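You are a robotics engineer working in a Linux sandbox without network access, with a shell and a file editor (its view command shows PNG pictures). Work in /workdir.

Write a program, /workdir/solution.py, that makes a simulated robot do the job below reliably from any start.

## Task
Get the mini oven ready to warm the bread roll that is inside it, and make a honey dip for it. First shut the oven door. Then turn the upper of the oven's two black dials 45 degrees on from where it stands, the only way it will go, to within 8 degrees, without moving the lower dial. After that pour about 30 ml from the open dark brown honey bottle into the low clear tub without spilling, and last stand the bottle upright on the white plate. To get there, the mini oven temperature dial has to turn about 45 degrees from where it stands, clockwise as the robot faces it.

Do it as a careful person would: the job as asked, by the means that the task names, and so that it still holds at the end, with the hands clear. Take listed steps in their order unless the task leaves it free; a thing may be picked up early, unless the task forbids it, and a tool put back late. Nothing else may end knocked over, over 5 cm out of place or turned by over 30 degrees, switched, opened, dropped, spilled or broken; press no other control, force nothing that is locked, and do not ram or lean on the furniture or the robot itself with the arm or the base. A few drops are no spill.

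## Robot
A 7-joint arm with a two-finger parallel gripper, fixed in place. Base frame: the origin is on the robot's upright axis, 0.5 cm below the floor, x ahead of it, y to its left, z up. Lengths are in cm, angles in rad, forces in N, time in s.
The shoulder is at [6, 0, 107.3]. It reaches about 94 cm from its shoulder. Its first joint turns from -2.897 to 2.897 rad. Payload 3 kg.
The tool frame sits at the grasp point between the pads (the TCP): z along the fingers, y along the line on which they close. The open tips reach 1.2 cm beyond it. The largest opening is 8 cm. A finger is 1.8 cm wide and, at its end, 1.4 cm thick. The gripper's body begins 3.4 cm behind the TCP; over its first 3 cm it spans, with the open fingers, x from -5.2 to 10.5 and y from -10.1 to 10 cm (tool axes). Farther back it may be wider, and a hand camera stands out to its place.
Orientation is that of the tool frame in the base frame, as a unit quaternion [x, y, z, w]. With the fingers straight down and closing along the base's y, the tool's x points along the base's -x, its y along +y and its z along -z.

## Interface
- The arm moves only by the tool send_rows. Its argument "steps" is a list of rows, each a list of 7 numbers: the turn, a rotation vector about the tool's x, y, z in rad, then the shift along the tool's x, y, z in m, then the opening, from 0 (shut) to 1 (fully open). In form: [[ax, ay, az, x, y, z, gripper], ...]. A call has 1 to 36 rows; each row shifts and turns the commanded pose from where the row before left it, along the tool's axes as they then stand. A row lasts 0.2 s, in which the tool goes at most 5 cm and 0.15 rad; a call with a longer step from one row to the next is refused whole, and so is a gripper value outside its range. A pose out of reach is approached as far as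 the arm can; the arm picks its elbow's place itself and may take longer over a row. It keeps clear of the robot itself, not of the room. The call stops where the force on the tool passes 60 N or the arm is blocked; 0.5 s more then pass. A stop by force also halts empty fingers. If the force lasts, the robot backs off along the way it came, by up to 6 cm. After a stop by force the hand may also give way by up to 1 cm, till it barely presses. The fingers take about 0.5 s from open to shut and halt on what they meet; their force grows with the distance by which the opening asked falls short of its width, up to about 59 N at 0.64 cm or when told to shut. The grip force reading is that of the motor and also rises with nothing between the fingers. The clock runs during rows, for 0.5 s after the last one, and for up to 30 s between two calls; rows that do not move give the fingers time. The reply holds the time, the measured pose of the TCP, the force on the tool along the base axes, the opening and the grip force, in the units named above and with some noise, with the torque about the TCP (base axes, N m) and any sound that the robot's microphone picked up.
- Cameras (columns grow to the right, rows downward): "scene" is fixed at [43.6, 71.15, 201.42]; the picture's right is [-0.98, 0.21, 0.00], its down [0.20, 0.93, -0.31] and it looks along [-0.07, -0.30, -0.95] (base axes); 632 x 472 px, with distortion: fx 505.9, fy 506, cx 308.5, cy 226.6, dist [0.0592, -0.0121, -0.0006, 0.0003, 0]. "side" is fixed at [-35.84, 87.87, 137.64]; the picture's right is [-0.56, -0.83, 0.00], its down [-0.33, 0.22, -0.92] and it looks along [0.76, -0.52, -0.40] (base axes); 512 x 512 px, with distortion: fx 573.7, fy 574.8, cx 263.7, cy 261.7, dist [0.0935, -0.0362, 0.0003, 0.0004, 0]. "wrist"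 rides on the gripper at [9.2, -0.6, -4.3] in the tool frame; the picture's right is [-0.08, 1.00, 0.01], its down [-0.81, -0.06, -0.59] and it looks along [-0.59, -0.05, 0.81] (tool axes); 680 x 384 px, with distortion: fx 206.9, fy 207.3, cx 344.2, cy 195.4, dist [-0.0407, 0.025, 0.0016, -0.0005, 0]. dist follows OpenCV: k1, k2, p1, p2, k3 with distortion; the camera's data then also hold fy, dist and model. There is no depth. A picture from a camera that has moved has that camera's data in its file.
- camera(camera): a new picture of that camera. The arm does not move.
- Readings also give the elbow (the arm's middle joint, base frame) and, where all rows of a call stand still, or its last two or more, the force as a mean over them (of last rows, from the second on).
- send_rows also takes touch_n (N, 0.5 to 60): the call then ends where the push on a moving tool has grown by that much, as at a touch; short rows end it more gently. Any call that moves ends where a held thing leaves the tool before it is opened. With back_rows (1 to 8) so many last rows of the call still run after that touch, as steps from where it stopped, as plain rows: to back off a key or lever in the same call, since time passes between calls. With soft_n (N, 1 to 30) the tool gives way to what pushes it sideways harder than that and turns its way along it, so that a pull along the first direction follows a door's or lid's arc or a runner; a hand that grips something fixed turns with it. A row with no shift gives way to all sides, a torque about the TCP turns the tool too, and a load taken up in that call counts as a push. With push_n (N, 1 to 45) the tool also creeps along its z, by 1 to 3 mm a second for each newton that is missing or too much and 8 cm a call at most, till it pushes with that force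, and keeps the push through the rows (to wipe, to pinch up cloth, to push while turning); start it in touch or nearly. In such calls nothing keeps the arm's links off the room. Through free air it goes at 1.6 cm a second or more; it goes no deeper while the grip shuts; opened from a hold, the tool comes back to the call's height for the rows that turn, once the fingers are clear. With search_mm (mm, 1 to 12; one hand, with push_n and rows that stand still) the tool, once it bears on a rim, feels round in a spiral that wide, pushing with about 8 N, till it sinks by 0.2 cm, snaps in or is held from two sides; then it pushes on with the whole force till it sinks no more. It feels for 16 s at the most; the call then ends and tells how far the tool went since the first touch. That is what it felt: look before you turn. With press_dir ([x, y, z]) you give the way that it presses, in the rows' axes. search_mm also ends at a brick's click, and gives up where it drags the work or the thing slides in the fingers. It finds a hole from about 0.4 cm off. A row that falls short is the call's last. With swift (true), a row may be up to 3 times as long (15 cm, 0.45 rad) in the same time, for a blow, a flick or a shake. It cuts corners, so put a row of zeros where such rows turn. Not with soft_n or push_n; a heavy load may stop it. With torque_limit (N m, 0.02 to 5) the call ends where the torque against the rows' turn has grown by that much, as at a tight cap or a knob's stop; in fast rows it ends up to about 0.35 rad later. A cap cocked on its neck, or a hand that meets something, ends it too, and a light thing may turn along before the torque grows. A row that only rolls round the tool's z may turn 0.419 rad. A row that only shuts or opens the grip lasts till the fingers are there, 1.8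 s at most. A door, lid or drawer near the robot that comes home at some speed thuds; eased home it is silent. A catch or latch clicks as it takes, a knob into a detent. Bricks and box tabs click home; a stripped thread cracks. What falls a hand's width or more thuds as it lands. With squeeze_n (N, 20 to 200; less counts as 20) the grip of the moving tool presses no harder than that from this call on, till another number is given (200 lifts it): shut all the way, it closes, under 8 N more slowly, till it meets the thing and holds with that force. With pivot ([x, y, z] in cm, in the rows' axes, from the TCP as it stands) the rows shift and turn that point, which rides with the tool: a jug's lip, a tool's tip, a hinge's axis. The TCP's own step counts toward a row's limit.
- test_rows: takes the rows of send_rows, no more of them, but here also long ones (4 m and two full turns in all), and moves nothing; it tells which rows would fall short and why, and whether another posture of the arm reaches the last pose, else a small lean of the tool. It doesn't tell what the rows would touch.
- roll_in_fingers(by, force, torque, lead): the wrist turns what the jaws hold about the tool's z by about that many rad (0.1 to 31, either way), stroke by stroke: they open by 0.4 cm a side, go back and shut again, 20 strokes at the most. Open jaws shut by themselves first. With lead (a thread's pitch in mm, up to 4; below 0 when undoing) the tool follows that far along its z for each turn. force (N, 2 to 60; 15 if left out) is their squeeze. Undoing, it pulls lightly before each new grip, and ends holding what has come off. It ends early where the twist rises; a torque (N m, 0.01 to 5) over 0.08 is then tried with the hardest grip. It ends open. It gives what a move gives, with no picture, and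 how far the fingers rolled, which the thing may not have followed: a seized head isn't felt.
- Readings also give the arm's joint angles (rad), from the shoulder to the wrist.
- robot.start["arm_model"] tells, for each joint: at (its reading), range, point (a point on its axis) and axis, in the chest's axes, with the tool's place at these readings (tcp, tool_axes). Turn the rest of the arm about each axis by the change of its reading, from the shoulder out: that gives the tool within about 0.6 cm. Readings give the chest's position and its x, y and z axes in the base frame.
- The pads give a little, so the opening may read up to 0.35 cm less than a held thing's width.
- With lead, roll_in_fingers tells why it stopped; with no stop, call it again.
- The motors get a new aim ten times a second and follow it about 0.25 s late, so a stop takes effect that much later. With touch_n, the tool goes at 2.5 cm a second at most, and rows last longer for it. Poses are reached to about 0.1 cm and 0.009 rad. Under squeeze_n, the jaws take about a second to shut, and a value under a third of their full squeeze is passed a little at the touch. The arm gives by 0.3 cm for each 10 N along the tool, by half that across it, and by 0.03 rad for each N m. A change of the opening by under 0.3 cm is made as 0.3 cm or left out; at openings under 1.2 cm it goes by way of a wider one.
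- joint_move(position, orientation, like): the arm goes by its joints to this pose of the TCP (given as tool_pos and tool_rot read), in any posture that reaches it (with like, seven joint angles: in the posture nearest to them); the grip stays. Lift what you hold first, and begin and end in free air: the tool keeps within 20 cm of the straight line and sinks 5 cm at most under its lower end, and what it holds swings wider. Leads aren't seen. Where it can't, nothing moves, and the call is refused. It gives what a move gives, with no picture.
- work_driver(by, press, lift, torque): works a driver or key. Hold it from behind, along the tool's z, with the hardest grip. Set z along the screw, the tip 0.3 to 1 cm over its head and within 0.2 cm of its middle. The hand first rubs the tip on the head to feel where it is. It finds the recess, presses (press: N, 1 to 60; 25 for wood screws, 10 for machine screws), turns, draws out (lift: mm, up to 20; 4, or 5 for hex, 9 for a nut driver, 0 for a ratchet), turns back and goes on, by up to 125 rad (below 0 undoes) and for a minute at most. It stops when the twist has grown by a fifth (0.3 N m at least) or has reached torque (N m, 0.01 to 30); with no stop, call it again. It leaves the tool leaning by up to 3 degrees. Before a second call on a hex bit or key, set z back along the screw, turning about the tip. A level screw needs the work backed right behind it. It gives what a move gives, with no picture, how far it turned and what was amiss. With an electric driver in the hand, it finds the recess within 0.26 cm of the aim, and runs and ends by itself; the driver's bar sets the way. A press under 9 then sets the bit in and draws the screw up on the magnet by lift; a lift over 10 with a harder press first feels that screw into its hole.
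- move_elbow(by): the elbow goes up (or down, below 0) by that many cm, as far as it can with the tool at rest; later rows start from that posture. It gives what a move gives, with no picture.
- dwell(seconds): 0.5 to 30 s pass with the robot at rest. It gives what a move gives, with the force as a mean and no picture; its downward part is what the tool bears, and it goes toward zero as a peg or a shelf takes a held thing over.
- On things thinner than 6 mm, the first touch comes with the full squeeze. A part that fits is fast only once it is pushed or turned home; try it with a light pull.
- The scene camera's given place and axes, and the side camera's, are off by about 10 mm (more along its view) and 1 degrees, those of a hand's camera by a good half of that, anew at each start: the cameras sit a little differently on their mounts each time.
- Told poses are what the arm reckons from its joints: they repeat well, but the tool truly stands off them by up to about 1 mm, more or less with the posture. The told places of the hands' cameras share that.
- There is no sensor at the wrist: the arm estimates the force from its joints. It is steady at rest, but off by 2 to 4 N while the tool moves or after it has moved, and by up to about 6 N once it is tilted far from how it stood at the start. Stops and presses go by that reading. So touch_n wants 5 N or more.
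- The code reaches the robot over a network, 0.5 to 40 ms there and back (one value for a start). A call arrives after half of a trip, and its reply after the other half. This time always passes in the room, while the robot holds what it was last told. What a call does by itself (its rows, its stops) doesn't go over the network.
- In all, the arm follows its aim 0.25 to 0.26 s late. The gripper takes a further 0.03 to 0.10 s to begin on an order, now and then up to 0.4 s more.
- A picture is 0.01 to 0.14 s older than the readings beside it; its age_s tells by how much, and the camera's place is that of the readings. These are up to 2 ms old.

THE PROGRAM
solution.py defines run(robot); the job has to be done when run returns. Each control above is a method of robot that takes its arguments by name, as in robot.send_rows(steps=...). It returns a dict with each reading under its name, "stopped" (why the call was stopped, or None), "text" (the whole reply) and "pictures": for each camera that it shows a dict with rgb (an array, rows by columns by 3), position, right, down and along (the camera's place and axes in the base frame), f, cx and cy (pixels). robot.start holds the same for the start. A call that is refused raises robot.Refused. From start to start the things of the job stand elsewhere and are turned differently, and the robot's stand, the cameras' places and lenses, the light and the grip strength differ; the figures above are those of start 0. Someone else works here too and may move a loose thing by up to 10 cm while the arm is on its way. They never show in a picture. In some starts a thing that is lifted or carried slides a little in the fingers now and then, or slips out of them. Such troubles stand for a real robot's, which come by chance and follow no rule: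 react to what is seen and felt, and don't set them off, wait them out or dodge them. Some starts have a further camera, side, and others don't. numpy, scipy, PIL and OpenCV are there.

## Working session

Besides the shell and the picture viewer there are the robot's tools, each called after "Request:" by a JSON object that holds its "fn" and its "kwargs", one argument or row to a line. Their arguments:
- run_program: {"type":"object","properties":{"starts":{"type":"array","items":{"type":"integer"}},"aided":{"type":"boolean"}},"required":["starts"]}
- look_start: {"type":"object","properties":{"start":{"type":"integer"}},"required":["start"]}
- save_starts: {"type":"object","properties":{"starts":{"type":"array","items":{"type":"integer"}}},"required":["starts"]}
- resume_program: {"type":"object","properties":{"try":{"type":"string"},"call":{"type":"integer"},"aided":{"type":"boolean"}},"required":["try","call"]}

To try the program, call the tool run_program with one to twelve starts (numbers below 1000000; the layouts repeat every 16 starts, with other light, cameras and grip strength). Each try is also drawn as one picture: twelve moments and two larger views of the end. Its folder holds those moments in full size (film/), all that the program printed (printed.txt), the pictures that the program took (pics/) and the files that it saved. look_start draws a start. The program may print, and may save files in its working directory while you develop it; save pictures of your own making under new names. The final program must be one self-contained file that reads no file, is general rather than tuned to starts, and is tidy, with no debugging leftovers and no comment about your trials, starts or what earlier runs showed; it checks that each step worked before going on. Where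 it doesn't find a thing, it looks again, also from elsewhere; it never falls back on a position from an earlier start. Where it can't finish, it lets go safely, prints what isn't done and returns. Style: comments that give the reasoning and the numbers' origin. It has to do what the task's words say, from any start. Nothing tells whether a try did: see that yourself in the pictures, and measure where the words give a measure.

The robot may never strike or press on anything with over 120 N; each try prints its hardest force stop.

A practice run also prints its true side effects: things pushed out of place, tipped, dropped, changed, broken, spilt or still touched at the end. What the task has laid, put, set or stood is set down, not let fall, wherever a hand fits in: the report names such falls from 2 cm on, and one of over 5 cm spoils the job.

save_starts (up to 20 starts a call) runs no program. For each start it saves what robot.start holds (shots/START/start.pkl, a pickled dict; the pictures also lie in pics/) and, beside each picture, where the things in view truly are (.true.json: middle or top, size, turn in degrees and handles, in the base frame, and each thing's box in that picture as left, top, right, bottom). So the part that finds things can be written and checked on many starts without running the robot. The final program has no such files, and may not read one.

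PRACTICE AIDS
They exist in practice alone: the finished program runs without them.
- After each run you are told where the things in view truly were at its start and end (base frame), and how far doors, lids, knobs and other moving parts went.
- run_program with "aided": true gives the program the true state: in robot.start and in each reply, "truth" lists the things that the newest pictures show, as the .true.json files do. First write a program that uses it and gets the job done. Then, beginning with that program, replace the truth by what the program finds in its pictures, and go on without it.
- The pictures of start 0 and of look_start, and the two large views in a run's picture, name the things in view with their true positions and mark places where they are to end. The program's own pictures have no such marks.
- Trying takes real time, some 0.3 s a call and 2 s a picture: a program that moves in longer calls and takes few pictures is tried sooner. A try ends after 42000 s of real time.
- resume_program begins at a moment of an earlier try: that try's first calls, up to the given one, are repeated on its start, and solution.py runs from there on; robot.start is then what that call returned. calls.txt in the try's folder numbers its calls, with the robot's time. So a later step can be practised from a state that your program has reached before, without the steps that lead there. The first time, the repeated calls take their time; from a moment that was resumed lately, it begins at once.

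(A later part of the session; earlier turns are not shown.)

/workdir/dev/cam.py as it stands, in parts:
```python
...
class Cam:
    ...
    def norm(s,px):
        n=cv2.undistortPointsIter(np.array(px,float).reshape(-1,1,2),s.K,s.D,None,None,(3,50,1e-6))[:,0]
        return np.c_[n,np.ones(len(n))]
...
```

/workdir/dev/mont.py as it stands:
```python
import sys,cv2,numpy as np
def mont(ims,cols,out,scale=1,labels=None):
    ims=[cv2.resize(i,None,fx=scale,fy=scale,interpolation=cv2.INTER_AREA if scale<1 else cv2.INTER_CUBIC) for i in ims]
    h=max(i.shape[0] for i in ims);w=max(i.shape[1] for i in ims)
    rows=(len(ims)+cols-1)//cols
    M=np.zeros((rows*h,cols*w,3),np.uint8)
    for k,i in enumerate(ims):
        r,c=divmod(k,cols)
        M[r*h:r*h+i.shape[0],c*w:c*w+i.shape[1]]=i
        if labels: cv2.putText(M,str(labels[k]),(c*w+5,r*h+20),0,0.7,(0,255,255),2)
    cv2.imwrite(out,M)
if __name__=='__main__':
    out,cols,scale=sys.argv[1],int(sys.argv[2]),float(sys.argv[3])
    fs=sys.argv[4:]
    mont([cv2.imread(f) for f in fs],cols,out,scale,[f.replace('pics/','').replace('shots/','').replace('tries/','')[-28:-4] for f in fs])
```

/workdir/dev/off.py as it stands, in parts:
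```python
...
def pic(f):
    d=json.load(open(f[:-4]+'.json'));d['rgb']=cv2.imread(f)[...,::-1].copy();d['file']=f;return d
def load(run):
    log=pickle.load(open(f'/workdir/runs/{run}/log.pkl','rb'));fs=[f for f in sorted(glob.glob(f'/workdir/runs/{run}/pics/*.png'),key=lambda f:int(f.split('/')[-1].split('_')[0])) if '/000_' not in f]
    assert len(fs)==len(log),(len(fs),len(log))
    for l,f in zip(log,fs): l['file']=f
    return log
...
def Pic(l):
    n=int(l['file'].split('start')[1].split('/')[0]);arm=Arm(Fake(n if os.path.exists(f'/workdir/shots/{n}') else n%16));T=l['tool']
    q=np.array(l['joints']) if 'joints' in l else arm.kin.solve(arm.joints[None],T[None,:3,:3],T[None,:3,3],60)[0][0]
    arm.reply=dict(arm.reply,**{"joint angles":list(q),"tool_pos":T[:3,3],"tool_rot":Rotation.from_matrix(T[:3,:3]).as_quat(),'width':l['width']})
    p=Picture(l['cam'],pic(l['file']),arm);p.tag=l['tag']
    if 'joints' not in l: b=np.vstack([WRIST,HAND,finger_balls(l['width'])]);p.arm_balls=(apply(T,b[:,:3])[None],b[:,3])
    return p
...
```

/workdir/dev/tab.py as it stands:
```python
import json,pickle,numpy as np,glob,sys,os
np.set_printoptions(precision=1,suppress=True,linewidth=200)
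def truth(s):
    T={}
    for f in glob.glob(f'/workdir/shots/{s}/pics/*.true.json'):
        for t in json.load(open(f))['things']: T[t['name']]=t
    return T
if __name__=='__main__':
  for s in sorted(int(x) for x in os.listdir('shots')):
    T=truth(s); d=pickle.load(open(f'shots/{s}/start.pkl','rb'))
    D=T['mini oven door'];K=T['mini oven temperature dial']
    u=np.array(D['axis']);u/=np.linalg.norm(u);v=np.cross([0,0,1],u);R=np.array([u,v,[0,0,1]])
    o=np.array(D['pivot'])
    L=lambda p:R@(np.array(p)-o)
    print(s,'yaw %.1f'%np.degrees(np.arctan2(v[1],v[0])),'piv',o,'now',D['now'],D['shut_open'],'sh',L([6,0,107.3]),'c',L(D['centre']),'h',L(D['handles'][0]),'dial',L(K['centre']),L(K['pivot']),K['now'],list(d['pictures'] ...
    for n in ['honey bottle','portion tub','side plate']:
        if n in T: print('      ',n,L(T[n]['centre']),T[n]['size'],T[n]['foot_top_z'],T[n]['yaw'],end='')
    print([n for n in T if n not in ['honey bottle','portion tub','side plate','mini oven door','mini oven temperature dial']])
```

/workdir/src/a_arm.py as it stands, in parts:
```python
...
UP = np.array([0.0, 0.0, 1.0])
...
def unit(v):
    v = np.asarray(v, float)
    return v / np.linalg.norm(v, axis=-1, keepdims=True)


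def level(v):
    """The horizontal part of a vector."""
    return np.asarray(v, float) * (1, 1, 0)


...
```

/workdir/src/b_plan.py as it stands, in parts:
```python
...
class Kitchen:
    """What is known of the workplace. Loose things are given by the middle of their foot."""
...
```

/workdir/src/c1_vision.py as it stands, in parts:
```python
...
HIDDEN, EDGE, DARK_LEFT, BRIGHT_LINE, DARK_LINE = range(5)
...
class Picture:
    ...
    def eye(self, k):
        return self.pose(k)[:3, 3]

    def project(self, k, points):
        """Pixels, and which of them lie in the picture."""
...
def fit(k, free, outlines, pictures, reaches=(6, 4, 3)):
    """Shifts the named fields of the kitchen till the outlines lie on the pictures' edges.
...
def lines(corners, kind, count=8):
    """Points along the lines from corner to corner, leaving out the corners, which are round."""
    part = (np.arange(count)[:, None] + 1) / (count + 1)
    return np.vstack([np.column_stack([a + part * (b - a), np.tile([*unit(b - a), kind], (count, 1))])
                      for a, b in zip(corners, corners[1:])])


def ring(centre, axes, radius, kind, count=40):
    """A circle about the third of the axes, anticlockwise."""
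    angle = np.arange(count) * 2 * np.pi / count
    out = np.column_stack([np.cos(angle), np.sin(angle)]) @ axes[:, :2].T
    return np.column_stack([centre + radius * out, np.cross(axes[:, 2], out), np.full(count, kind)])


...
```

Request:
{"fn": "run_program", "kwargs": {
  "starts": [220,212,217,213,216,218,222,223,0,1],
  "aided": true
}}

```text
start 220: the program ran to its end; ended at 417 s after 291 calls; force stops 0; side effects: none; picture: runs/020_start220/film.png
truly, at the start (base frame, cm): mini oven door middle [12.9, 63.3, 86.9], turned to 88.0 degrees (shut 0.0, open 88.0); mini oven temperature dial middle [35.5, 53.9, 103.6], turned to -0.0 degrees (shut 0.0, open 270.0); honey bottle middle [41.1, 47.9, 93.2], turned 111.0 degrees; portion tub middle [49.5, 28.8, 89.5], turned -105.0 degrees; side plate middle [65.8, 17.9, 87.4], turned -145.0 degrees; mini oven timer dial middle [35.5, 53.9, 93.7], turned to -0.0 degrees (shut 0.0, open 270.0)
truly, at the end (base frame, cm): mini oven door middle [22.0, 71.4, 98.7], turned to -0.0 degrees (shut 0.0, open 88.0); mini oven temperature dial middle [35.5, 53.9, 103.6], turned to -0.0 degrees (shut 0.0, open 270.0); honey bottle middle [16.8, 61.9, 93.2], turned 91.0 degrees; portion tub middle [49.5, 28.8, 89.5], turned -105.0 degrees; side plate middle [65.8, 17.9, 87.4], turned -145.0 degrees; toaster browning dial middle [56.0, 34.5, 90.1], turned to 100.0 degrees (shut 0.0, open 250.0); toaster cancel button middle [52.3, 39.1, 90.1], slid to -0.0 (shut 0.0, open 0.2); toaster lever middle [62.8, 44.5, 98.5], slid to -0.0 (shut 0.0, open 7.3); toaster middle [65.3, 46.7, 95.5], turned -48.0 degrees; mini oven timer dial middle [35.5, 53.9, 93.7], turned to -0.0 degrees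 (shut 0.0, open 270.0); kitchen timer dial middle [84.8, 27.1, 91.5], turned to 0.0 degrees (shut 0.0, open 355.0); jug cap middle [84.4, 38.3, 106.2], turned 60.0 degrees; kitchen timer middle [84.8, 27.1, 88.3], turned -84.0 degrees; maple syrup jug middle [84.6, 38.7, 96.7], turned 60.0 degrees
truly, parts that move: mini oven door turns from 0 (shut) to 88 (open) degrees: 88 at the start, -0 to 88 on the way, -0 at the end; mini oven temperature dial turns from 0 (shut) to 270 (open) degrees: -0 at the start, -0 to -0 on the way, -0 at the end; mini oven timer dial turns from 0 (shut) to 270 (open) degrees: -0 at the start, -0 to -0 on the way, -0 at the end; toaster browning dial turns from 0 (shut) to 250 (open) degrees: 100 at the start, 100 to 100 on the way, 100 at the end; toaster cancel button slides from 0 (shut) to 2 (open) mm: -0 at the start, -0 to -0 on the way, -0 at the end; toaster lever slides from 0 (shut) to 73 (open) mm: -0 at the start, -0 to -0 on the way, -0 at the end; kitchen timer dial turns from 0 (shut) to 355 (open) degrees: 0 at the start, 0 to 0 on the way, 0 at the end; left base unit door turns from 0 (shut) to 108 (open) degrees: 0 at the start, 0 to 0 on the way, 0 at the end

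start 212: the program ran to its end; ended at 422 s after 271 calls; force stops 0; side effects: none; picture: runs/020_start212/film.png
truly, at the start (base frame, cm): mini oven door middle [8.8, 62.2, 92.6], turned to 88.0 degrees (shut 0.0, open 88.0); mini oven temperature dial middle [32.6, 56.4, 109.2], turned to 0.0 degrees (shut 0.0, open 270.0); honey bottle middle [31.6, 44.3, 98.8], turned 92.0 degrees; portion tub middle [47.1, 30.1, 90.0], turned 115.0 degrees; side plate middle [68.7, 25.9, 88.0], turned 137.0 degrees; mini oven timer dial middle [32.6, 56.4, 99.3], turned to -0.0 degrees (shut 0.0, open 270.0)
truly, at the end (base frame, cm): mini oven door middle [16.6, 71.5, 104.3], turned to -0.0 degrees (shut 0.0, open 88.0); mini oven temperature dial middle [32.6, 56.4, 109.2], turned to 0.0 degrees (shut 0.0, open 270.0); honey bottle middle [12.9, 61.5, 98.8], turned 120.0 degrees; portion tub middle [47.1, 30.1, 90.0], turned 115.0 degrees; side plate middle [68.7, 25.9, 88.0], turned 137.0 degrees; toaster browning dial middle [56.0, 40.6, 90.9], turned to 100.0 degrees (shut 0.0, open 250.0); toaster cancel button middle [51.8, 44.5, 90.9], slid to -0.0 (shut 0.0, open 0.2); toaster lever middle [61.1, 51.2, 100.0], slid to -0.0 (shut 0.0, open 7.8); mini oven timer dial middle [32.6, 56.4, 99.3], turned to -0.0 degrees (shut 0.0, open 270.0); toaster middle [63.1, 53.7, 96.7], turned -40.0 degrees
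truly, parts that move: mini oven door turns from 0 (shut) to 88 (open) degrees: 88 at the start, -0 to 88 on the way, -0 at the end; mini oven temperature dial turns from 0 (shut) to 270 (open) degrees: 0 at the start, 0 to 0 on the way, 0 at the end; mini oven timer dial turns from 0 (shut) to 270 (open) degrees: -0 at the start, -0 to -0 on the way, -0 at the end; toaster browning dial turns from 0 (shut) to 250 (open) degrees: 100 at the start, 100 to 100 on the way, 100 at the end; toaster cancel button slides from 0 (shut) to 2 (open) mm: -0 at the start, -0 to -0 on the way, -0 at the end; toaster lever slides from 0 (shut) to 78 (open) mm: -0 at the start, -0 to -0 on the way, -0 at the end; kitchen timer dial turns from 0 (shut) to 355 (open) degrees: 0 at the start, 0 to 0 on the way, 0 at the end; left base unit door turns from 0 (shut) to 108 (open) degrees: 0 at the start, 0 to 0 on the way, 0 at the end

start 217: the program ran to its end; ended at 415 s after 259 calls; force stops 0; side effects: none; picture: runs/020_start217/film.png
truly, at the start (base frame, cm): mini oven door middle [21.4, 66.8, 86.1], turned to 88.0 degrees (shut 0.0, open 88.0); mini oven temperature dial middle [43.5, 56.4, 102.7], turned to -0.0 degrees (shut 0.0, open 270.0); honey bottle middle [39.1, 47.8, 92.3], turned -80.0 degrees; portion tub middle [56.0, 25.2, 90.4], turned -23.0 degrees; side plate middle [73.6, 19.6, 88.4], turned 119.0 degrees; mini oven timer dial middle [43.5, 56.4, 92.8], turned to -0.0 degrees (shut 0.0, open 270.0)
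truly, at the end (base frame, cm): mini oven door middle [30.8, 74.4, 97.8], turned to -0.0 degrees (shut 0.0, open 88.0); mini oven temperature dial middle [43.5, 56.4, 102.7], turned to -0.0 degrees (shut 0.0, open 270.0); honey bottle middle [25.4, 65.1, 92.3], turned -64.0 degrees; portion tub middle [56.0, 25.2, 90.4], turned -23.0 degrees; side plate middle [73.6, 19.6, 88.4], turned 119.0 degrees; toaster browning dial middle [65.9, 36.4, 91.4], turned to 100.0 degrees (shut 0.0, open 250.0); toaster cancel button middle [62.1, 41.6, 91.4], slid to -0.0 (shut 0.0, open 0.2); toaster lever middle [72.1, 45.6, 100.9], slid to -0.0 (shut 0.0, open 8.1); toaster middle [74.4, 47.5, 97.5], turned -51.0 degrees; mini oven timer dial middle [43.5, 56.4, 92.8], turned to -0.0 degrees (shut 0.0, open 270.0); kitchen timer dial middle [91.5, 29.0, 92.0], turned to 0.0 degrees (shut 0.0, open 355.0)
truly, parts that move: mini oven door turns from 0 (shut) to 88 (open) degrees: 88 at the start, -0 to 88 on the way, -0 at the end; mini oven temperature dial turns from 0 (shut) to 270 (open) degrees: -0 at the start, -0 to -0 on the way, -0 at the end; mini oven timer dial turns from 0 (shut) to 270 (open) degrees: -0 at the start, -0 to -0 on the way, -0 at the end; toaster browning dial turns from 0 (shut) to 250 (open) degrees: 100 at the start, 100 to 100 on the way, 100 at the end; toaster lever slides from 0 (shut) to 81 (open) mm: -0 at the start, -0 to -0 on the way, -0 at the end; toaster cancel button slides from 0 (shut) to 2 (open) mm: -0 at the start, -0 to -0 on the way, -0 at the end; kitchen timer dial turns from 0 (shut) to 355 (open) degrees: 0 at the start, 0 to 0 on the way, 0 at the end; left base unit door turns from 0 (shut) to 108 (open) degrees: 0 at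 the start, 0 to 0 on the way, 0 at the end

start 213: the program ran to its end; ended at 395 s after 256 calls; force stops 0; side effects: none; picture: runs/020_start213/film.png
truly, at the start (base frame, cm): mini oven door middle [13.7, 65.5, 85.5], turned to 88.0 degrees (shut 0.0, open 88.0); mini oven temperature dial middle [36.0, 56.9, 101.7], turned to -0.0 degrees (shut 0.0, open 270.0); honey bottle middle [28.5, 49.8, 91.6], turned -27.0 degrees; portion tub middle [47.4, 30.8, 88.7], turned 164.0 degrees; side plate middle [68.4, 22.6, 86.8], turned 134.0 degrees; mini oven timer dial middle [36.0, 56.9, 92.1], turned to -0.0 degrees (shut 0.0, open 270.0)
truly, at the end (base frame, cm): mini oven door middle [22.3, 73.6, 96.9], turned to -0.0 degrees (shut 0.0, open 88.0); mini oven temperature dial middle [36.0, 56.9, 101.7], turned to -0.0 degrees (shut 0.0, open 270.0); honey bottle middle [17.4, 64.4, 91.6], turned -39.0 degrees; portion tub middle [47.4, 30.8, 88.7], turned 164.0 degrees; side plate middle [68.4, 22.6, 86.8], turned 134.0 degrees; toaster browning dial middle [57.3, 39.0, 89.3], turned to 100.0 degrees (shut 0.0, open 250.0); toaster cancel button middle [53.4, 43.7, 89.3], slid to -0.0 (shut 0.0, open 0.2); toaster lever middle [63.0, 48.4, 97.6], slid to -0.0 (shut 0.0, open 7.1); mini oven timer dial middle [36.0, 56.9, 92.1], turned to -0.0 degrees (shut 0.0, open 270.0); toaster middle [65.2, 50.5, 94.7], turned -47.0 degrees
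truly, parts that move: mini oven door turns from 0 (shut) to 88 (open) degrees: 88 at the start, -0 to 88 on the way, -0 at the end; mini oven temperature dial turns from 0 (shut) to 270 (open) degrees: -0 at the start, -0 to -0 on the way, -0 at the end; mini oven timer dial turns from 0 (shut) to 270 (open) degrees: -0 at the start, -0 to -0 on the way, -0 at the end; toaster browning dial turns from 0 (shut) to 250 (open) degrees: 100 at the start, 100 to 100 on the way, 100 at the end; toaster cancel button slides from 0 (shut) to 2 (open) mm: -0 at the start, -0 to -0 on the way, -0 at the end; toaster lever slides from 0 (shut) to 71 (open) mm: -0 at the start, -0 to -0 on the way, -0 at the end; left base unit door turns from 0 (shut) to 108 (open) degrees: 0 at the start, 0 to 0 on the way, 0 at the end

start 216: the program ran to its end; ended at 392 s after 249 calls; force stops 0; side effects: none; picture: runs/020_start216/film.png
truly, at the start (base frame, cm): mini oven door middle [10.7, 66.2, 84.3], turned to 88.0 degrees (shut 0.0, open 88.0); mini oven temperature dial middle [33.9, 60.7, 100.5], turned to -0.0 degrees (shut 0.0, open 270.0); honey bottle middle [35.9, 51.2, 90.3], turned 42.0 degrees; portion tub middle [52.5, 40.5, 88.5], turned -16.0 degrees; side plate middle [70.2, 32.2, 86.5], turned 154.0 degrees; mini oven timer dial middle [33.9, 60.7, 90.8], turned to -0.0 degrees (shut 0.0, open 270.0)
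truly, at the end (base frame, cm): mini oven door middle [18.1, 75.3, 95.7], turned to -0.0 degrees (shut 0.0, open 88.0); mini oven temperature dial middle [33.9, 60.7, 100.5], turned to -0.0 degrees (shut 0.0, open 270.0); honey bottle middle [14.6, 65.4, 90.3], turned 51.0 degrees; portion tub middle [52.5, 40.5, 88.5], turned -16.0 degrees; side plate middle [70.2, 32.2, 86.5], turned 154.0 degrees; toaster browning dial middle [56.8, 45.3, 89.2], turned to 100.0 degrees (shut 0.0, open 250.0); toaster cancel button middle [52.6, 49.3, 89.2], slid to -0.0 (shut 0.0, open 0.2); toaster lever middle [61.7, 55.9, 97.8], slid to -0.0 (shut 0.0, open 7.4); toaster middle [63.8, 58.4, 94.7], turned -39.0 degrees; mini oven timer dial middle [33.9, 60.7, 90.8], turned to -0.0 degrees (shut 0.0, open 270.0); macadamia pouch middle [83.8, 53.9, 97.3], turned -132.0 degrees; kitchen timer dial middle [90.2, 41.1, 90.6], turned to 0.0 degrees (shut 0.0, open 355.0)
truly, parts that move: mini oven door turns from 0 (shut) to 88 (open) degrees: 88 at the start, -0 to 88 on the way, -0 at the end; mini oven temperature dial turns from 0 (shut) to 270 (open) degrees: -0 at the start, -0 to -0 on the way, -0 at the end; mini oven timer dial turns from 0 (shut) to 270 (open) degrees: -0 at the start, -0 to -0 on the way, -0 at the end; toaster browning dial turns from 0 (shut) to 250 (open) degrees: 100 at the start, 100 to 100 on the way, 100 at the end; toaster lever slides from 0 (shut) to 74 (open) mm: -0 at the start, -0 to -0 on the way, -0 at the end; kitchen timer dial turns from 0 (shut) to 355 (open) degrees: 0 at the start, 0 to 0 on the way, 0 at the end; toaster cancel button slides from 0 (shut) to 2 (open) mm: -0 at the start, -0 to -0 on the way, -0 at the end; left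 base unit door turns from 0 (shut) to 108 (open) degrees: 0 at the start, 0 to 0 on the way, 0 at the end

start 218: the program ran to its end; ended at 383 s after 253 calls; force stops 0; side effects: none; picture: runs/020_start218/film.png
truly, at the start (base frame, cm): mini oven door middle [18.5, 64.6, 87.1], turned to 88.0 degrees (shut 0.0, open 88.0); mini oven temperature dial middle [40.4, 54.6, 103.5], turned to -0.0 degrees (shut 0.0, open 270.0); honey bottle middle [35.1, 50.8, 93.3], turned 62.0 degrees; portion tub middle [47.1, 34.2, 89.2], turned -30.0 degrees; side plate middle [68.1, 13.4, 87.2], turned 46.0 degrees
truly, at the end (base frame, cm): mini oven door middle [27.6, 72.2, 98.7], turned to -0.0 degrees (shut 0.0, open 88.0); mini oven temperature dial middle [40.4, 54.6, 103.5], turned to -0.0 degrees (shut 0.0, open 270.0); honey bottle middle [22.1, 63.0, 93.3], turned 80.0 degrees; portion tub middle [47.1, 34.2, 89.2], turned -30.0 degrees; side plate middle [68.1, 13.4, 87.2], turned 46.0 degrees; toaster cancel button middle [57.3, 40.4, 89.8], slid to -0.0 (shut 0.0, open 0.2); toaster browning dial middle [60.9, 35.6, 89.8], turned to 100.0 degrees (shut 0.0, open 250.0); mini oven timer dial middle [40.4, 54.6, 93.8], turned to -0.0 degrees (shut 0.0, open 270.0); toaster lever middle [67.1, 44.6, 98.1], slid to -0.0 (shut 0.0, open 7.2); toaster middle [69.4, 46.5, 95.2], turned -50.0 degrees
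truly, parts that move: mini oven door turns from 0 (shut) to 88 (open) degrees: 88 at the start, -0 to 88 on the way, -0 at the end; mini oven temperature dial turns from 0 (shut) to 270 (open) degrees: -0 at the start, -0 to -0 on the way, -0 at the end; mini oven timer dial turns from 0 (shut) to 270 (open) degrees: -0 at the start, -0 to -0 on the way, -0 at the end; toaster browning dial turns from 0 (shut) to 250 (open) degrees: 100 at the start, 100 to 100 on the way, 100 at the end; toaster lever slides from 0 (shut) to 72 (open) mm: -0 at the start, -0 to -0 on the way, -0 at the end; toaster cancel button slides from 0 (shut) to 2 (open) mm: -0 at the start, -0 to -0 on the way, -0 at the end; left base unit door turns from 0 (shut) to 108 (open) degrees: 0 at the start, 0 to 0 on the way, 0 at the end; kitchen timer dial turns from 0 (shut) to 355 (open) degrees: 0 at the start, 0 to 0 on the way, 0 at the end

start 222: the program ran to its end; ended at 391 s after 266 calls; force stops 0; side effects: none; picture: runs/020_start222/film.png
truly, at the start (base frame, cm): mini oven door middle [16.0, 67.7, 84.9], turned to 88.0 degrees (shut 0.0, open 88.0); mini oven temperature dial middle [38.9, 60.8, 101.2], turned to 0.0 degrees (shut 0.0, open 270.0); honey bottle middle [42.6, 53.5, 91.0], turned 55.0 degrees; portion tub middle [52.2, 39.4, 89.1], turned 33.0 degrees; side plate middle [67.7, 24.6, 87.1], turned 60.0 degrees; mini oven timer dial middle [38.9, 60.8, 91.5], turned to -0.0 degrees (shut 0.0, open 270.0)
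truly, at the end (base frame, cm): mini oven door middle [24.0, 76.4, 96.4], turned to -0.0 degrees (shut 0.0, open 88.0); mini oven temperature dial middle [38.9, 60.8, 101.2], turned to 0.0 degrees (shut 0.0, open 270.0); honey bottle middle [20.0, 66.7, 91.0], turned 44.0 degrees; portion tub middle [52.2, 39.4, 89.1], turned 33.0 degrees; side plate middle [67.7, 24.6, 87.1], turned 60.0 degrees; toaster browning dial middle [61.4, 44.2, 90.1], turned to 100.0 degrees (shut 0.0, open 250.0); toaster cancel button middle [57.2, 48.7, 90.1], slid to -0.0 (shut 0.0, open 0.2); toaster lever middle [66.5, 54.3, 99.3], slid to -0.0 (shut 0.0, open 7.9); mini oven timer dial middle [38.9, 60.8, 91.5], turned to -0.0 degrees (shut 0.0, open 270.0); toaster middle [68.6, 56.6, 96.1], turned -43.0 degrees
truly, parts that move: mini oven door turns from 0 (shut) to 88 (open) degrees: 88 at the start, -0 to 88 on the way, -0 at the end; mini oven temperature dial turns from 0 (shut) to 270 (open) degrees: 0 at the start, 0 to 0 on the way, 0 at the end; mini oven timer dial turns from 0 (shut) to 270 (open) degrees: -0 at the start, -0 to -0 on the way, -0 at the end; toaster browning dial turns from 0 (shut) to 250 (open) degrees: 100 at the start, 100 to 100 on the way, 100 at the end; toaster lever slides from 0 (shut) to 79 (open) mm: -0 at the start, -0 to -0 on the way, -0 at the end; toaster cancel button slides from 0 (shut) to 2 (open) mm: -0 at the start, -0 to -0 on the way, -0 at the end; left base unit door turns from 0 (shut) to 108 (open) degrees: 0 at the start, 0 to 0 on the way, 0 at the end

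start 223: the program ran to its end; ended at 438 s after 282 calls; force stops 0; side effects: none; picture: runs/020_start223/film.png
truly, at the start (base frame, cm): mini oven door middle [24.1, 68.9, 92.1], turned to 88.0 degrees (shut 0.0, open 88.0); mini oven temperature dial middle [37.0, 48.5, 108.4], turned to -0.0 degrees (shut 0.0, open 270.0); honey bottle middle [40.0, 40.5, 98.2], turned 119.0 degrees; portion tub middle [34.5, 24.9, 88.9], turned 140.0 degrees; side plate middle [42.7, 2.6, 86.9], turned -175.0 degrees; mini oven timer dial middle [37.0, 48.5, 98.7], turned to -0.0 degrees (shut 0.0, open 270.0); toaster cancel button middle [43.5, 27.5, 89.6], slid to -0.0 (shut 0.0, open 0.2)
truly, at the end (base frame, cm): mini oven door middle [36.0, 70.2, 103.6], turned to -0.0 degrees (shut 0.0, open 88.0); mini oven temperature dial middle [37.0, 48.5, 108.4], turned to -0.0 degrees (shut 0.0, open 270.0); honey bottle middle [26.5, 65.4, 98.2], turned 109.0 degrees; portion tub middle [34.5, 24.9, 88.9], turned 140.0 degrees; side plate middle [42.7, 2.6, 86.9], turned -175.0 degrees; toaster cancel button middle [43.5, 27.5, 89.6], slid to -0.0 (shut 0.0, open 0.2); mini oven timer dial middle [37.0, 48.5, 98.7], turned to -0.0 degrees (shut 0.0, open 270.0); toaster browning dial middle [43.8, 21.2, 89.6], turned to 100.0 degrees (shut 0.0, open 250.0); toaster lever middle [53.8, 25.5, 98.1], slid to -0.0 (shut 0.0, open 7.3); toaster middle [56.7, 25.8, 95.1], turned -84.0 degrees
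truly, parts that move: mini oven door turns from 0 (shut) to 88 (open) degrees: 88 at the start, -0 to 88 on the way, -0 at the end; mini oven temperature dial turns from 0 (shut) to 270 (open) degrees: -0 at the start, -0 to -0 on the way, -0 at the end; mini oven timer dial turns from 0 (shut) to 270 (open) degrees: -0 at the start, -0 to -0 on the way, -0 at the end; toaster cancel button slides from 0 (shut) to 2 (open) mm: -0 at the start, -0 to -0 on the way, -0 at the end; toaster browning dial turns from 0 (shut) to 250 (open) degrees: 100 at the start, 100 to 100 on the way, 100 at the end; toaster lever slides from 0 (shut) to 73 (open) mm: -0 at the start, -0 to -0 on the way, -0 at the end; kitchen timer dial turns from 0 (shut) to 355 (open) degrees: 0 at the start, 0 to 0 on the way, 0 at the end; left base unit door turns from 0 (shut) to 108 (open) degrees: 0 at the start, 0 to 0 on the way, 0 at the end

start 0: the program ran to its end; ended at 373 s after 234 calls; force stops 0; side effects: none; picture: runs/020_start0/film.png
truly, at the start (base frame, cm): mini oven door middle [15.4, 68.9, 88.3], turned to 88.0 degrees (shut 0.0, open 88.0); mini oven temperature dial middle [39.1, 60.8, 105.3], turned to 0.0 degrees (shut 0.0, open 270.0); honey bottle middle [38.0, 50.1, 94.7], turned 160.0 degrees; portion tub middle [48.5, 38.9, 92.7], turned -37.0 degrees; side plate middle [76.9, 29.2, 90.7], turned 52.0 degrees
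truly, at the end (base frame, cm): mini oven door middle [24.1, 77.7, 100.3], turned to -0.0 degrees (shut 0.0, open 88.0); mini oven temperature dial middle [39.1, 60.8, 105.3], turned to 0.0 degrees (shut 0.0, open 270.0); honey bottle middle [19.6, 67.9, 94.7], turned -179.0 degrees; portion tub middle [48.5, 38.9, 92.7], turned -37.0 degrees; side plate middle [76.9, 29.2, 90.7], turned 52.0 degrees; toaster browning dial middle [61.6, 42.6, 93.6], turned to 100.0 degrees (shut 0.0, open 250.0); toaster cancel button middle [57.6, 47.1, 93.6], slid to -0.0 (shut 0.0, open 0.2); toaster lever middle [67.7, 53.1, 102.6], slid to -0.0 (shut 0.0, open 7.8); mini oven timer dial middle [39.1, 60.8, 95.2], turned to -0.0 degrees (shut 0.0, open 270.0); toaster middle [70.1, 55.5, 99.4], turned -45.0 degrees
truly, parts that move: mini oven door turns from 0 (shut) to 88 (open) degrees: 88 at the start, 0 to 88 on the way, -0 at the end; mini oven temperature dial turns from 0 (shut) to 270 (open) degrees: 0 at the start, 0 to 0 on the way, 0 at the end; mini oven timer dial turns from 0 (shut) to 270 (open) degrees: -0 at the start, -0 to -0 on the way, -0 at the end; toaster browning dial turns from 0 (shut) to 250 (open) degrees: 100 at the start, 100 to 100 on the way, 100 at the end; toaster cancel button slides from 0 (shut) to 2 (open) mm: -0 at the start, -0 to -0 on the way, -0 at the end; toaster lever slides from 0 (shut) to 78 (open) mm: -0 at the start, -0 to -0 on the way, -0 at the end; left base unit door turns from 0 (shut) to 108 (open) degrees: 0 at the start, 0 to 0 on the way, 0 at the end

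start 1: the program ran to its end; ended at 411 s after 271 calls; force stops 0; side effects: none; picture: runs/020_start1/film.png
truly, at the start (base frame, cm): mini oven door middle [23.7, 62.8, 92.3], turned to 88.0 degrees (shut 0.0, open 88.0); mini oven temperature dial middle [45.7, 52.1, 108.9], turned to 0.0 degrees (shut 0.0, open 270.0); honey bottle middle [43.3, 39.2, 98.5], turned 57.0 degrees; portion tub middle [53.3, 28.5, 90.4], turned 34.0 degrees; side plate middle [76.5, 13.7, 88.3], turned 119.0 degrees
truly, at the end (base frame, cm): mini oven door middle [33.2, 70.3, 104.0], turned to -0.0 degrees (shut 0.0, open 88.0); mini oven temperature dial middle [45.7, 52.1, 108.9], turned to 0.0 degrees (shut 0.0, open 270.0); honey bottle middle [27.7, 61.3, 98.5], turned 84.0 degrees; portion tub middle [53.3, 28.5, 90.4], turned 34.0 degrees; side plate middle [76.5, 13.7, 88.3], turned 119.0 degrees; toaster browning dial middle [66.0, 31.1, 91.3], turned to 100.0 degrees (shut 0.0, open 250.0); toaster cancel button middle [62.5, 36.3, 91.3], slid to -0.0 (shut 0.0, open 0.2); mini oven timer dial middle [45.7, 52.1, 99.1], turned to -0.0 degrees (shut 0.0, open 270.0); toaster lever middle [73.2, 40.7, 100.3], slid to -0.0 (shut 0.0, open 7.8); toaster middle [75.8, 42.8, 97.1], turned -52.0 degrees
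truly, parts that move: mini oven door turns from 0 (shut) to 88 (open) degrees: 88 at the start, -0 to 88 on the way, -0 at the end; mini oven temperature dial turns from 0 (shut) to 270 (open) degrees: 0 at the start, 0 to 0 on the way, 0 at the end; mini oven timer dial turns from 0 (shut) to 270 (open) degrees: -0 at the start, -0 to -0 on the way, -0 at the end; toaster browning dial turns from 0 (shut) to 250 (open) degrees: 100 at the start, 100 to 100 on the way, 100 at the end; toaster lever slides from 0 (shut) to 78 (open) mm: -0 at the start, -0 to -0 on the way, -0 at the end; toaster cancel button slides from 0 (shut) to 2 (open) mm: -0 at the start, -0 to -0 on the way, -0 at the end; kitchen timer dial turns from 0 (shut) to 355 (open) degrees: 0 at the start, 0 to 0 on the way, 0 at the end; left base unit door turns from 0 (shut) to 108 (open) degrees: 0 at the start, 0 to 0 on the way, 0 at the end
```

```bash
cd /workdir && cp dev/final_018.py solution.py; for r in runs/020_*; do echo $r; grep -E "^nod" $r/dev.txt | tail -3 | tr -s ' '; done; python3 - <<'E'
import glob,numpy as np,re
for f in sorted(glob.glob('/workdir/runs/020_*/dev.txt')):
    for l in open(f):
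        if l.startswith('long'):
            F,M=[np.array(eval(x)) for x in re.findall(r'\[.*?\]',l)];e=M[-3:].mean();print(f.split('start')[1][:-8],l[5:11],int(100*(e-F[0])),np.round(100*(e-M[:8])).astype(int))
E
```

```text
runs/020_start0
nod 18 84.0 84.0 T2.8 [0. 0. 0. 0. 0. 0. 0.] []
nod 18 85.5 85.5 T2.9 [0. 0. 0. 0. 0.6 0.6 0.6 0.6] []
nod 18 87.0 86.7 T4.9 [ 0.6 1. 1.1 1.2 1.5 3. 4.4 5.9 7.3 8.7 10.3 12.1 13.2 13.9 13.9 13.9 13.9] [13.9 13.9 16.3]
runs/020_start1
nod 26 91.5 91.0 T3.0 [0. 0. 0. 0. 0.7 1. 1.2 1.2] []
nod 26 93.0 92.7 T4.7 [ 1.2 1.2 1.2 1.2 1.5 2.2 4.1 6.4 8.6 10.4 12.5 14.1 15.3 15.4 15.4 15.4] [15.6 15.2 17.9]
nod 26 93.8 93.3 T3.0 [17.9 17.8 17.7 17.7 18.3 19.1 20.3 20.2 25.7] [31.3 31.5 31.4]
runs/020_start212
nod 26 87.0 87.0 T2.6 [0. 0. 0. 0. 0.2 0.2 0.2] []
nod 26 88.5 88.4 T3.4 [0.2 1.9 1.9 2. 2.3 3.5 4.6 5.2 5.2 5.2 5.3] [5.2 5.3 8.2]
nod 26 90.0 90.1 T4.8 [ 8.2 8.2 8.3 8.8 10.1 11.5 13.2 14.6 16.5 18.1 19.8 21.5 22.8 23.8 23.9 23.6 23.8] [23.5 23.2 25.6]
runs/020_start213
nod 20 90.0 89.4 T2.8 [0. 0. 0. 0. 0.3 0.3 0.3] []
nod 20 91.5 91.4 T2.6 [0.3 1.2 1.2 1.3 1.3 1.3 1.3] []
nod 20 93.0 92.6 T3.9 [ 1.3 2.8 2.8 2.9 2.9 5.5 8.3 11.3 13.6 15.5 17.1 18.7] [20.3 20.4 23.1]
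runs/020_start216
nod 24 85.5 84.7 T3.6 [0. 0. 0. 0. 0.6 1.4 1.7 2.7 2.7 2.7 2.7] []
nod 24 87.0 86.3 T3.2 [2.7 2.7 2.7 2.7 4.4 5.5 6.5 6.5 6.5 5.9] [6. 6. 8.8]
nod 24 88.5 88.3 T4.1 [ 8.8 9.5 9.5 9.5 10.8 12.2 14.1 15.3 16.7 17.8 18.9 20. 21.4 22.2] [26.5 27.9 28.7]
runs/020_start217
nod 22 88.5 88.4 T3.4 [0. 0. 0. 0. 1.3 1.7 1.9 1.9 1.9] []
nod 22 90.0 89.6 T4.5 [ 1.9 4. 4. 4.1 5.1 6.4 7.6 9.1 10.5 12.7 14.2 14.5 14.5 14.3] [14.1 15.9 17.7]
nod 22 90.5 90.1 T2.6 [17.7 17.8 17.7 18.1 18.8 19.9 20.4] [20.6 20.4 22.4]
runs/020_start218
nod 20 88.5 88.4 T2.7 [0. 0. 0. 0. 0.2 0.2 0.2] []
nod 20 90.0 90.1 T2.9 [0.2 0.2 0.3 0.3 1.2 1.8 2.2 2.2 2.2] []
nod 20 91.5 91.4 T4.8 [ 2.2 2.4 2.5 2.5 3.9 5.5 7.2 8.4 10.3 11.8 13.2 14.2 15.5 15.9 15.8 15.9] [15.7 15.9 18.4]
runs/020_start220
nod 26 93.0 92.5 T3.4 [ 8.7 8.8 8.7 8.8 9.3 10. 10.6 10.6 10.6 10.7] [10.9 11. 12. ]
nod 26 94.4 94.0 T3.5 [12. 11.7 11.8 11.7 12. 13. 14.1 14.1 14.1 14.1] [14.4 14.4 17.1]
nod 26 95.3 95.0 T3.4 [17.1 16.7 16.7 16.7 17.4 18.4 19.8 21.1 22.6 24.1] [26.8 26.8 29.5]
runs/020_start222
nod 24 88.5 88.3 T3.1 [0.7 0.9 1.1 1. 2.2 3.2 4. 4.4 4.4 4.4] [4.5 4.5 7.3]
nod 24 90.0 89.8 T4.6 [ 7.3 7.5 7.4 7.5 7.6 7.5 8.8 10.8 12.6 14.2 15.4 16.8 17.9 18. 18. 18.1] [18.2 18. 18. ]
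nod 24 90.6 90.2 T2.8 [18. 18.1 17.9 18.1 18.2 18.4 20.6 21.9 23.6] [28.3 29.1 30.4]
runs/020_start223
nod 18 87.0 86.6 T2.8 [0. 0. 0. 0. 0. 0. 0.] []
nod 18 88.5 88.1 T3.0 [0. 0. 0. 0. 1.2 1.3 1.3 1.3] []
nod 18 90.0 89.9 T3.9 [ 1.3 3.2 3.2 3.4 4.6 5.8 7.1 8.9 10.7 13. 14.9 16.4] [16.3 16.2 19.8]
0 1 89.3 188 [31 20  8  0  0 -1  0  2]
0 2 92.2 16 [40 17  2 -1  0 -4 -4 -3]
1 1 96.2 61 [35 24 10  4  3  2  2  1]
1 2 98.6 40 [26 14  2 -2 -2 -1 -3 -2]
212 1 92.5 52 [30 18  5 -3 -1 -1  0  1]
212 2 95.1 34 [32 19  5  1  1  2  2  1]
213 1 95.3 30 [33 19  5 -1 -2 -2 -2  0]
213 2 98.0 30 [34 20  6  4  2  2  1  0]
216 1 91.0 107 [58 26 13 11  9  9  7  2]
216 2 93.5 9 [ 19   5  -7 -10  -9  -6  -6  -5]
217 1 93.1 60 [31 16  4  2  2  3  1  1]
217 2 95.3 52 [37 21  4 -3 -2 -2 -2  0]
218 1 94.2 32 [36 25 10  3  0  0  1  1]
218 2 96.5 56 [49 36 22 10  4  4  3  2]
220 1 97.9 43 [39 18  1  2  3  4  2  0]
220 2 100. 89 [56 33 15  6  6  8  5  5]
222 1 92.9 -6 [25 14  2 -1 -1  1  2  3]
222 2 95.5 34 [37 22  6  1  1  1 -1  0]
223 1 92.0 10 [29 24 10  1  4  4  2  1]
223 2 95.4 37 [46 28 12 10  6  8  3  1]
```

```bash
cd /workdir
cat > dev/lev3.py <<'E'
# lev3.py tagregex runs.. : level views, rectified on plane through the tub's axis (60 px/cm); ticks at 0,.5,1.. on side walls (green) and near wall (blue)
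exec(open('/workdir/dev/off.py').read())
import re
def side_outline(k,p):
    o=p.eye(k);d=unit(level(o-k.tub));D=np.linalg.norm(level(o-k.tub));n=np.cross(UP,d);out=[]
    for s in(1,-1): out.append(lines([k.tub+h*k.scale*UP+r*k.scale*(r/D*d+s*np.sqrt(1-(r/D)**2)*n) for h,r in((0,3.8),(5.8,4.76))],EDGE,12))
    R=ring(k.tub+6.0*k.scale*UP,np.eye(3),4.9*k.scale,EDGE,60);R[(R[:,:3]-k.tub)@d<1,6]=HIDDEN
    F=ring(k.tub,np.eye(3),3.8*k.scale,EDGE,40);F[(F[:,:3]-k.tub)@d<1,6]=HIDDEN
    return np.vstack(out+[R,F])
def rect(l,S=40,H=3.2):
    k=Kitchen(**l['k']);p=Pic(l);k.bottle=None
    fit(k,dict(tub=(.4,.4,.3)),[side_outline],[p],(5,4,3,2))
    o=p.eye(k);d=unit(level(o-k.tub));n=np.cross(UP,d);D=np.linalg.norm(level(o-k.tub))
    gx=np.arange(-4.6*S,4.6*S)/S;gz=H-np.arange((H+.9)*S)/S
    im=cv2.remap(pic(l['file'])['rgb'][...,::-1].copy(),p.project(k,k.tub+gx[None,:,None]*n+gz[:,None,None]*UP)[0].astype(np.float32),None,cv2.INTER_CUBIC)
    return im,k,D,o[2]-k.tub[2],gx,gz,d
if __name__=='__main__':
  ims=[];names=[];S=40;H=3.2 if '2' in sys.argv[1] else 2.0
  for run in sys.argv[2:]:
    for l in load(run):
      if re.match(sys.argv[1],l['tag']):
        im,k,D,e,gx,gz,d=rect(l,S,H)
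        for h in np.arange(0,H-.4,.5):
            r=(3.72+.165*h)*k.scale;w=8 if h%1==0 else 4
            for x,z,c in((-r-.3,h,(0,200,0)),(r+.3,h,(0,200,0)),(0,e+(h-e)*D/(D-r),(255,200,0))):
                x,y=int((x+4.6)*S),int((H-z)*S);cv2.line(im,(x-w,y),(x+w,y),c)
        ims.append(im);names.append('%s %s e%.1f'%(run[9:],l['tag'][3:],e))
  mont(ims,4,'viz/b.png',1,names)
E
python3 dev/lev3.py low0 $(ls runs | grep ^020)
```

```text
(no output)
```

View /workdir/viz/b.png

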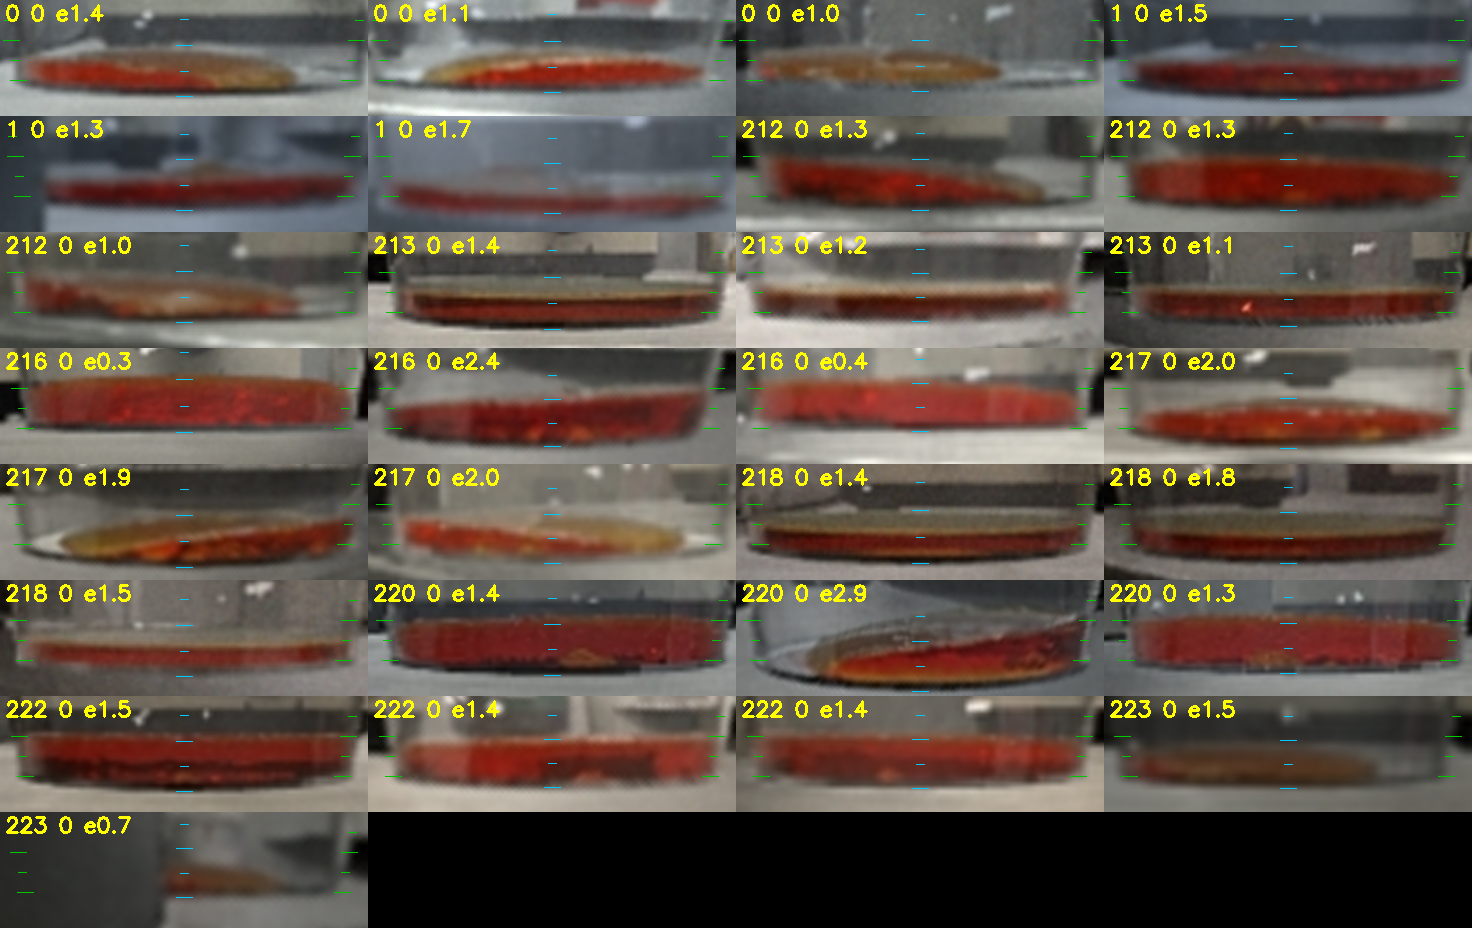

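```bash
cd /workdir && python3 dev/lev3.py 'low[12]' $(ls runs | grep ^020); cat > dev/lev4.py <<'E'
# lev4.py runs.. : depth of the red band at the near wall in level views
__name__='x';exec(open('/workdir/dev/lev3.py').read())
for run in sys.argv[1:]:
    out=[]
    for l in load(run):
      if l['tag'].startswith('low'):
        im,k,D,e,gx,gz,d=rect(l,60,4.6);im=im.astype(float)+3;red=(im[...,2]-im[...,1])/(im[...,2]+im[...,1]);hs=[]
        for x0 in np.arange(-2.5,2.6,.5):
            pr=red[:,np.abs(gx-x0)<.25].mean(1);pr-=np.median(pr[-20:])*.5+np.median(pr[:10])*.5;m=np.flatnonzero(pr>0.42*np.median(pr[pr>pr.max()/2]));z=gz[m[[0,-1]]]
            r=(3.72+.165*np.clip(z,0,9))*k.scale;h=e+(z-e)*(D-np.sqrt(r*r-(x0*.8)**2))/D;hs.append(h)
        t,b=np.median(hs,0);h=t-b;out.append('%s: %.2f(%.2f) %.0fml'%(l['tag'][3:],h,b,np.pi*(3.72*k.scale+.0825*h)**2*h))
    print(run[9:],'s%.3f'%k.scale,' | '.join(out))
E
python3 dev/lev4.py $(ls runs | grep ^020) 2>&1 | cut -c1-200
```

```text
0 s1.030 0: 0.55(0.10) 26ml | 0: 0.45(0.14) 21ml | 0: 0.59(0.19) 28ml | 1: 1.02(0.15) 49ml | 2: 1.37(0.13) 67ml
1 s1.005 0: 0.56(0.11) 25ml | 0: 0.47(0.13) 21ml | 0: 0.43(-0.03) 19ml | 1: 1.09(0.11) 50ml | 2: 1.48(0.12) 69ml
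212 s1.007 0: 0.64(0.14) 29ml | 0: 0.87(0.14) 40ml | 0: 0.71(0.08) 32ml | 1: 1.08(0.13) 50ml | 2: 1.65(0.12) 78ml
213 s0.981 0: 0.48(0.11) 20ml | 0: 2.19(0.13) 101ml | 0: 0.46(0.15) 20ml | 1: 1.07(0.12) 47ml | 2: 1.55(0.10) 69ml
216 s0.984 0: 0.88(0.15) 38ml | 0: 0.85(0.12) 37ml | 0: 0.91(0.12) 40ml | 1: 1.17(0.17) 52ml | 2: 1.66(0.22) 75ml
217 s1.003 0: 0.65(0.12) 29ml | 0: 0.72(0.09) 33ml | 0: 0.56(0.15) 25ml | 1: 1.07(0.13) 49ml | 2: 1.56(0.12) 73ml
218 s0.989 0: 0.46(0.09) 20ml | 0: 0.42(0.12) 18ml | 0: 0.39(0.19) 17ml | 1: 0.96(0.12) 43ml | 2: 1.64(0.16) 75ml
220 s1.003 0: 0.94(0.17) 43ml | 0: 0.75(0.25) 34ml | 0: 0.91(0.19) 41ml | 1: 1.39(0.08) 65ml | 2: 1.98(0.13) 94ml
222 s0.984 0: 0.98(0.12) 43ml | 0: 0.83(0.16) 36ml | 0: 0.88(0.18) 39ml | 1: 1.28(0.11) 57ml | 2: 1.85(0.09) 84ml
223 s0.986 0: 0.74(0.10) 32ml | 0: 2.32(0.05) 108ml | 1: 1.31(0.14) 59ml | 2: 1.37(0.10) 62ml
```

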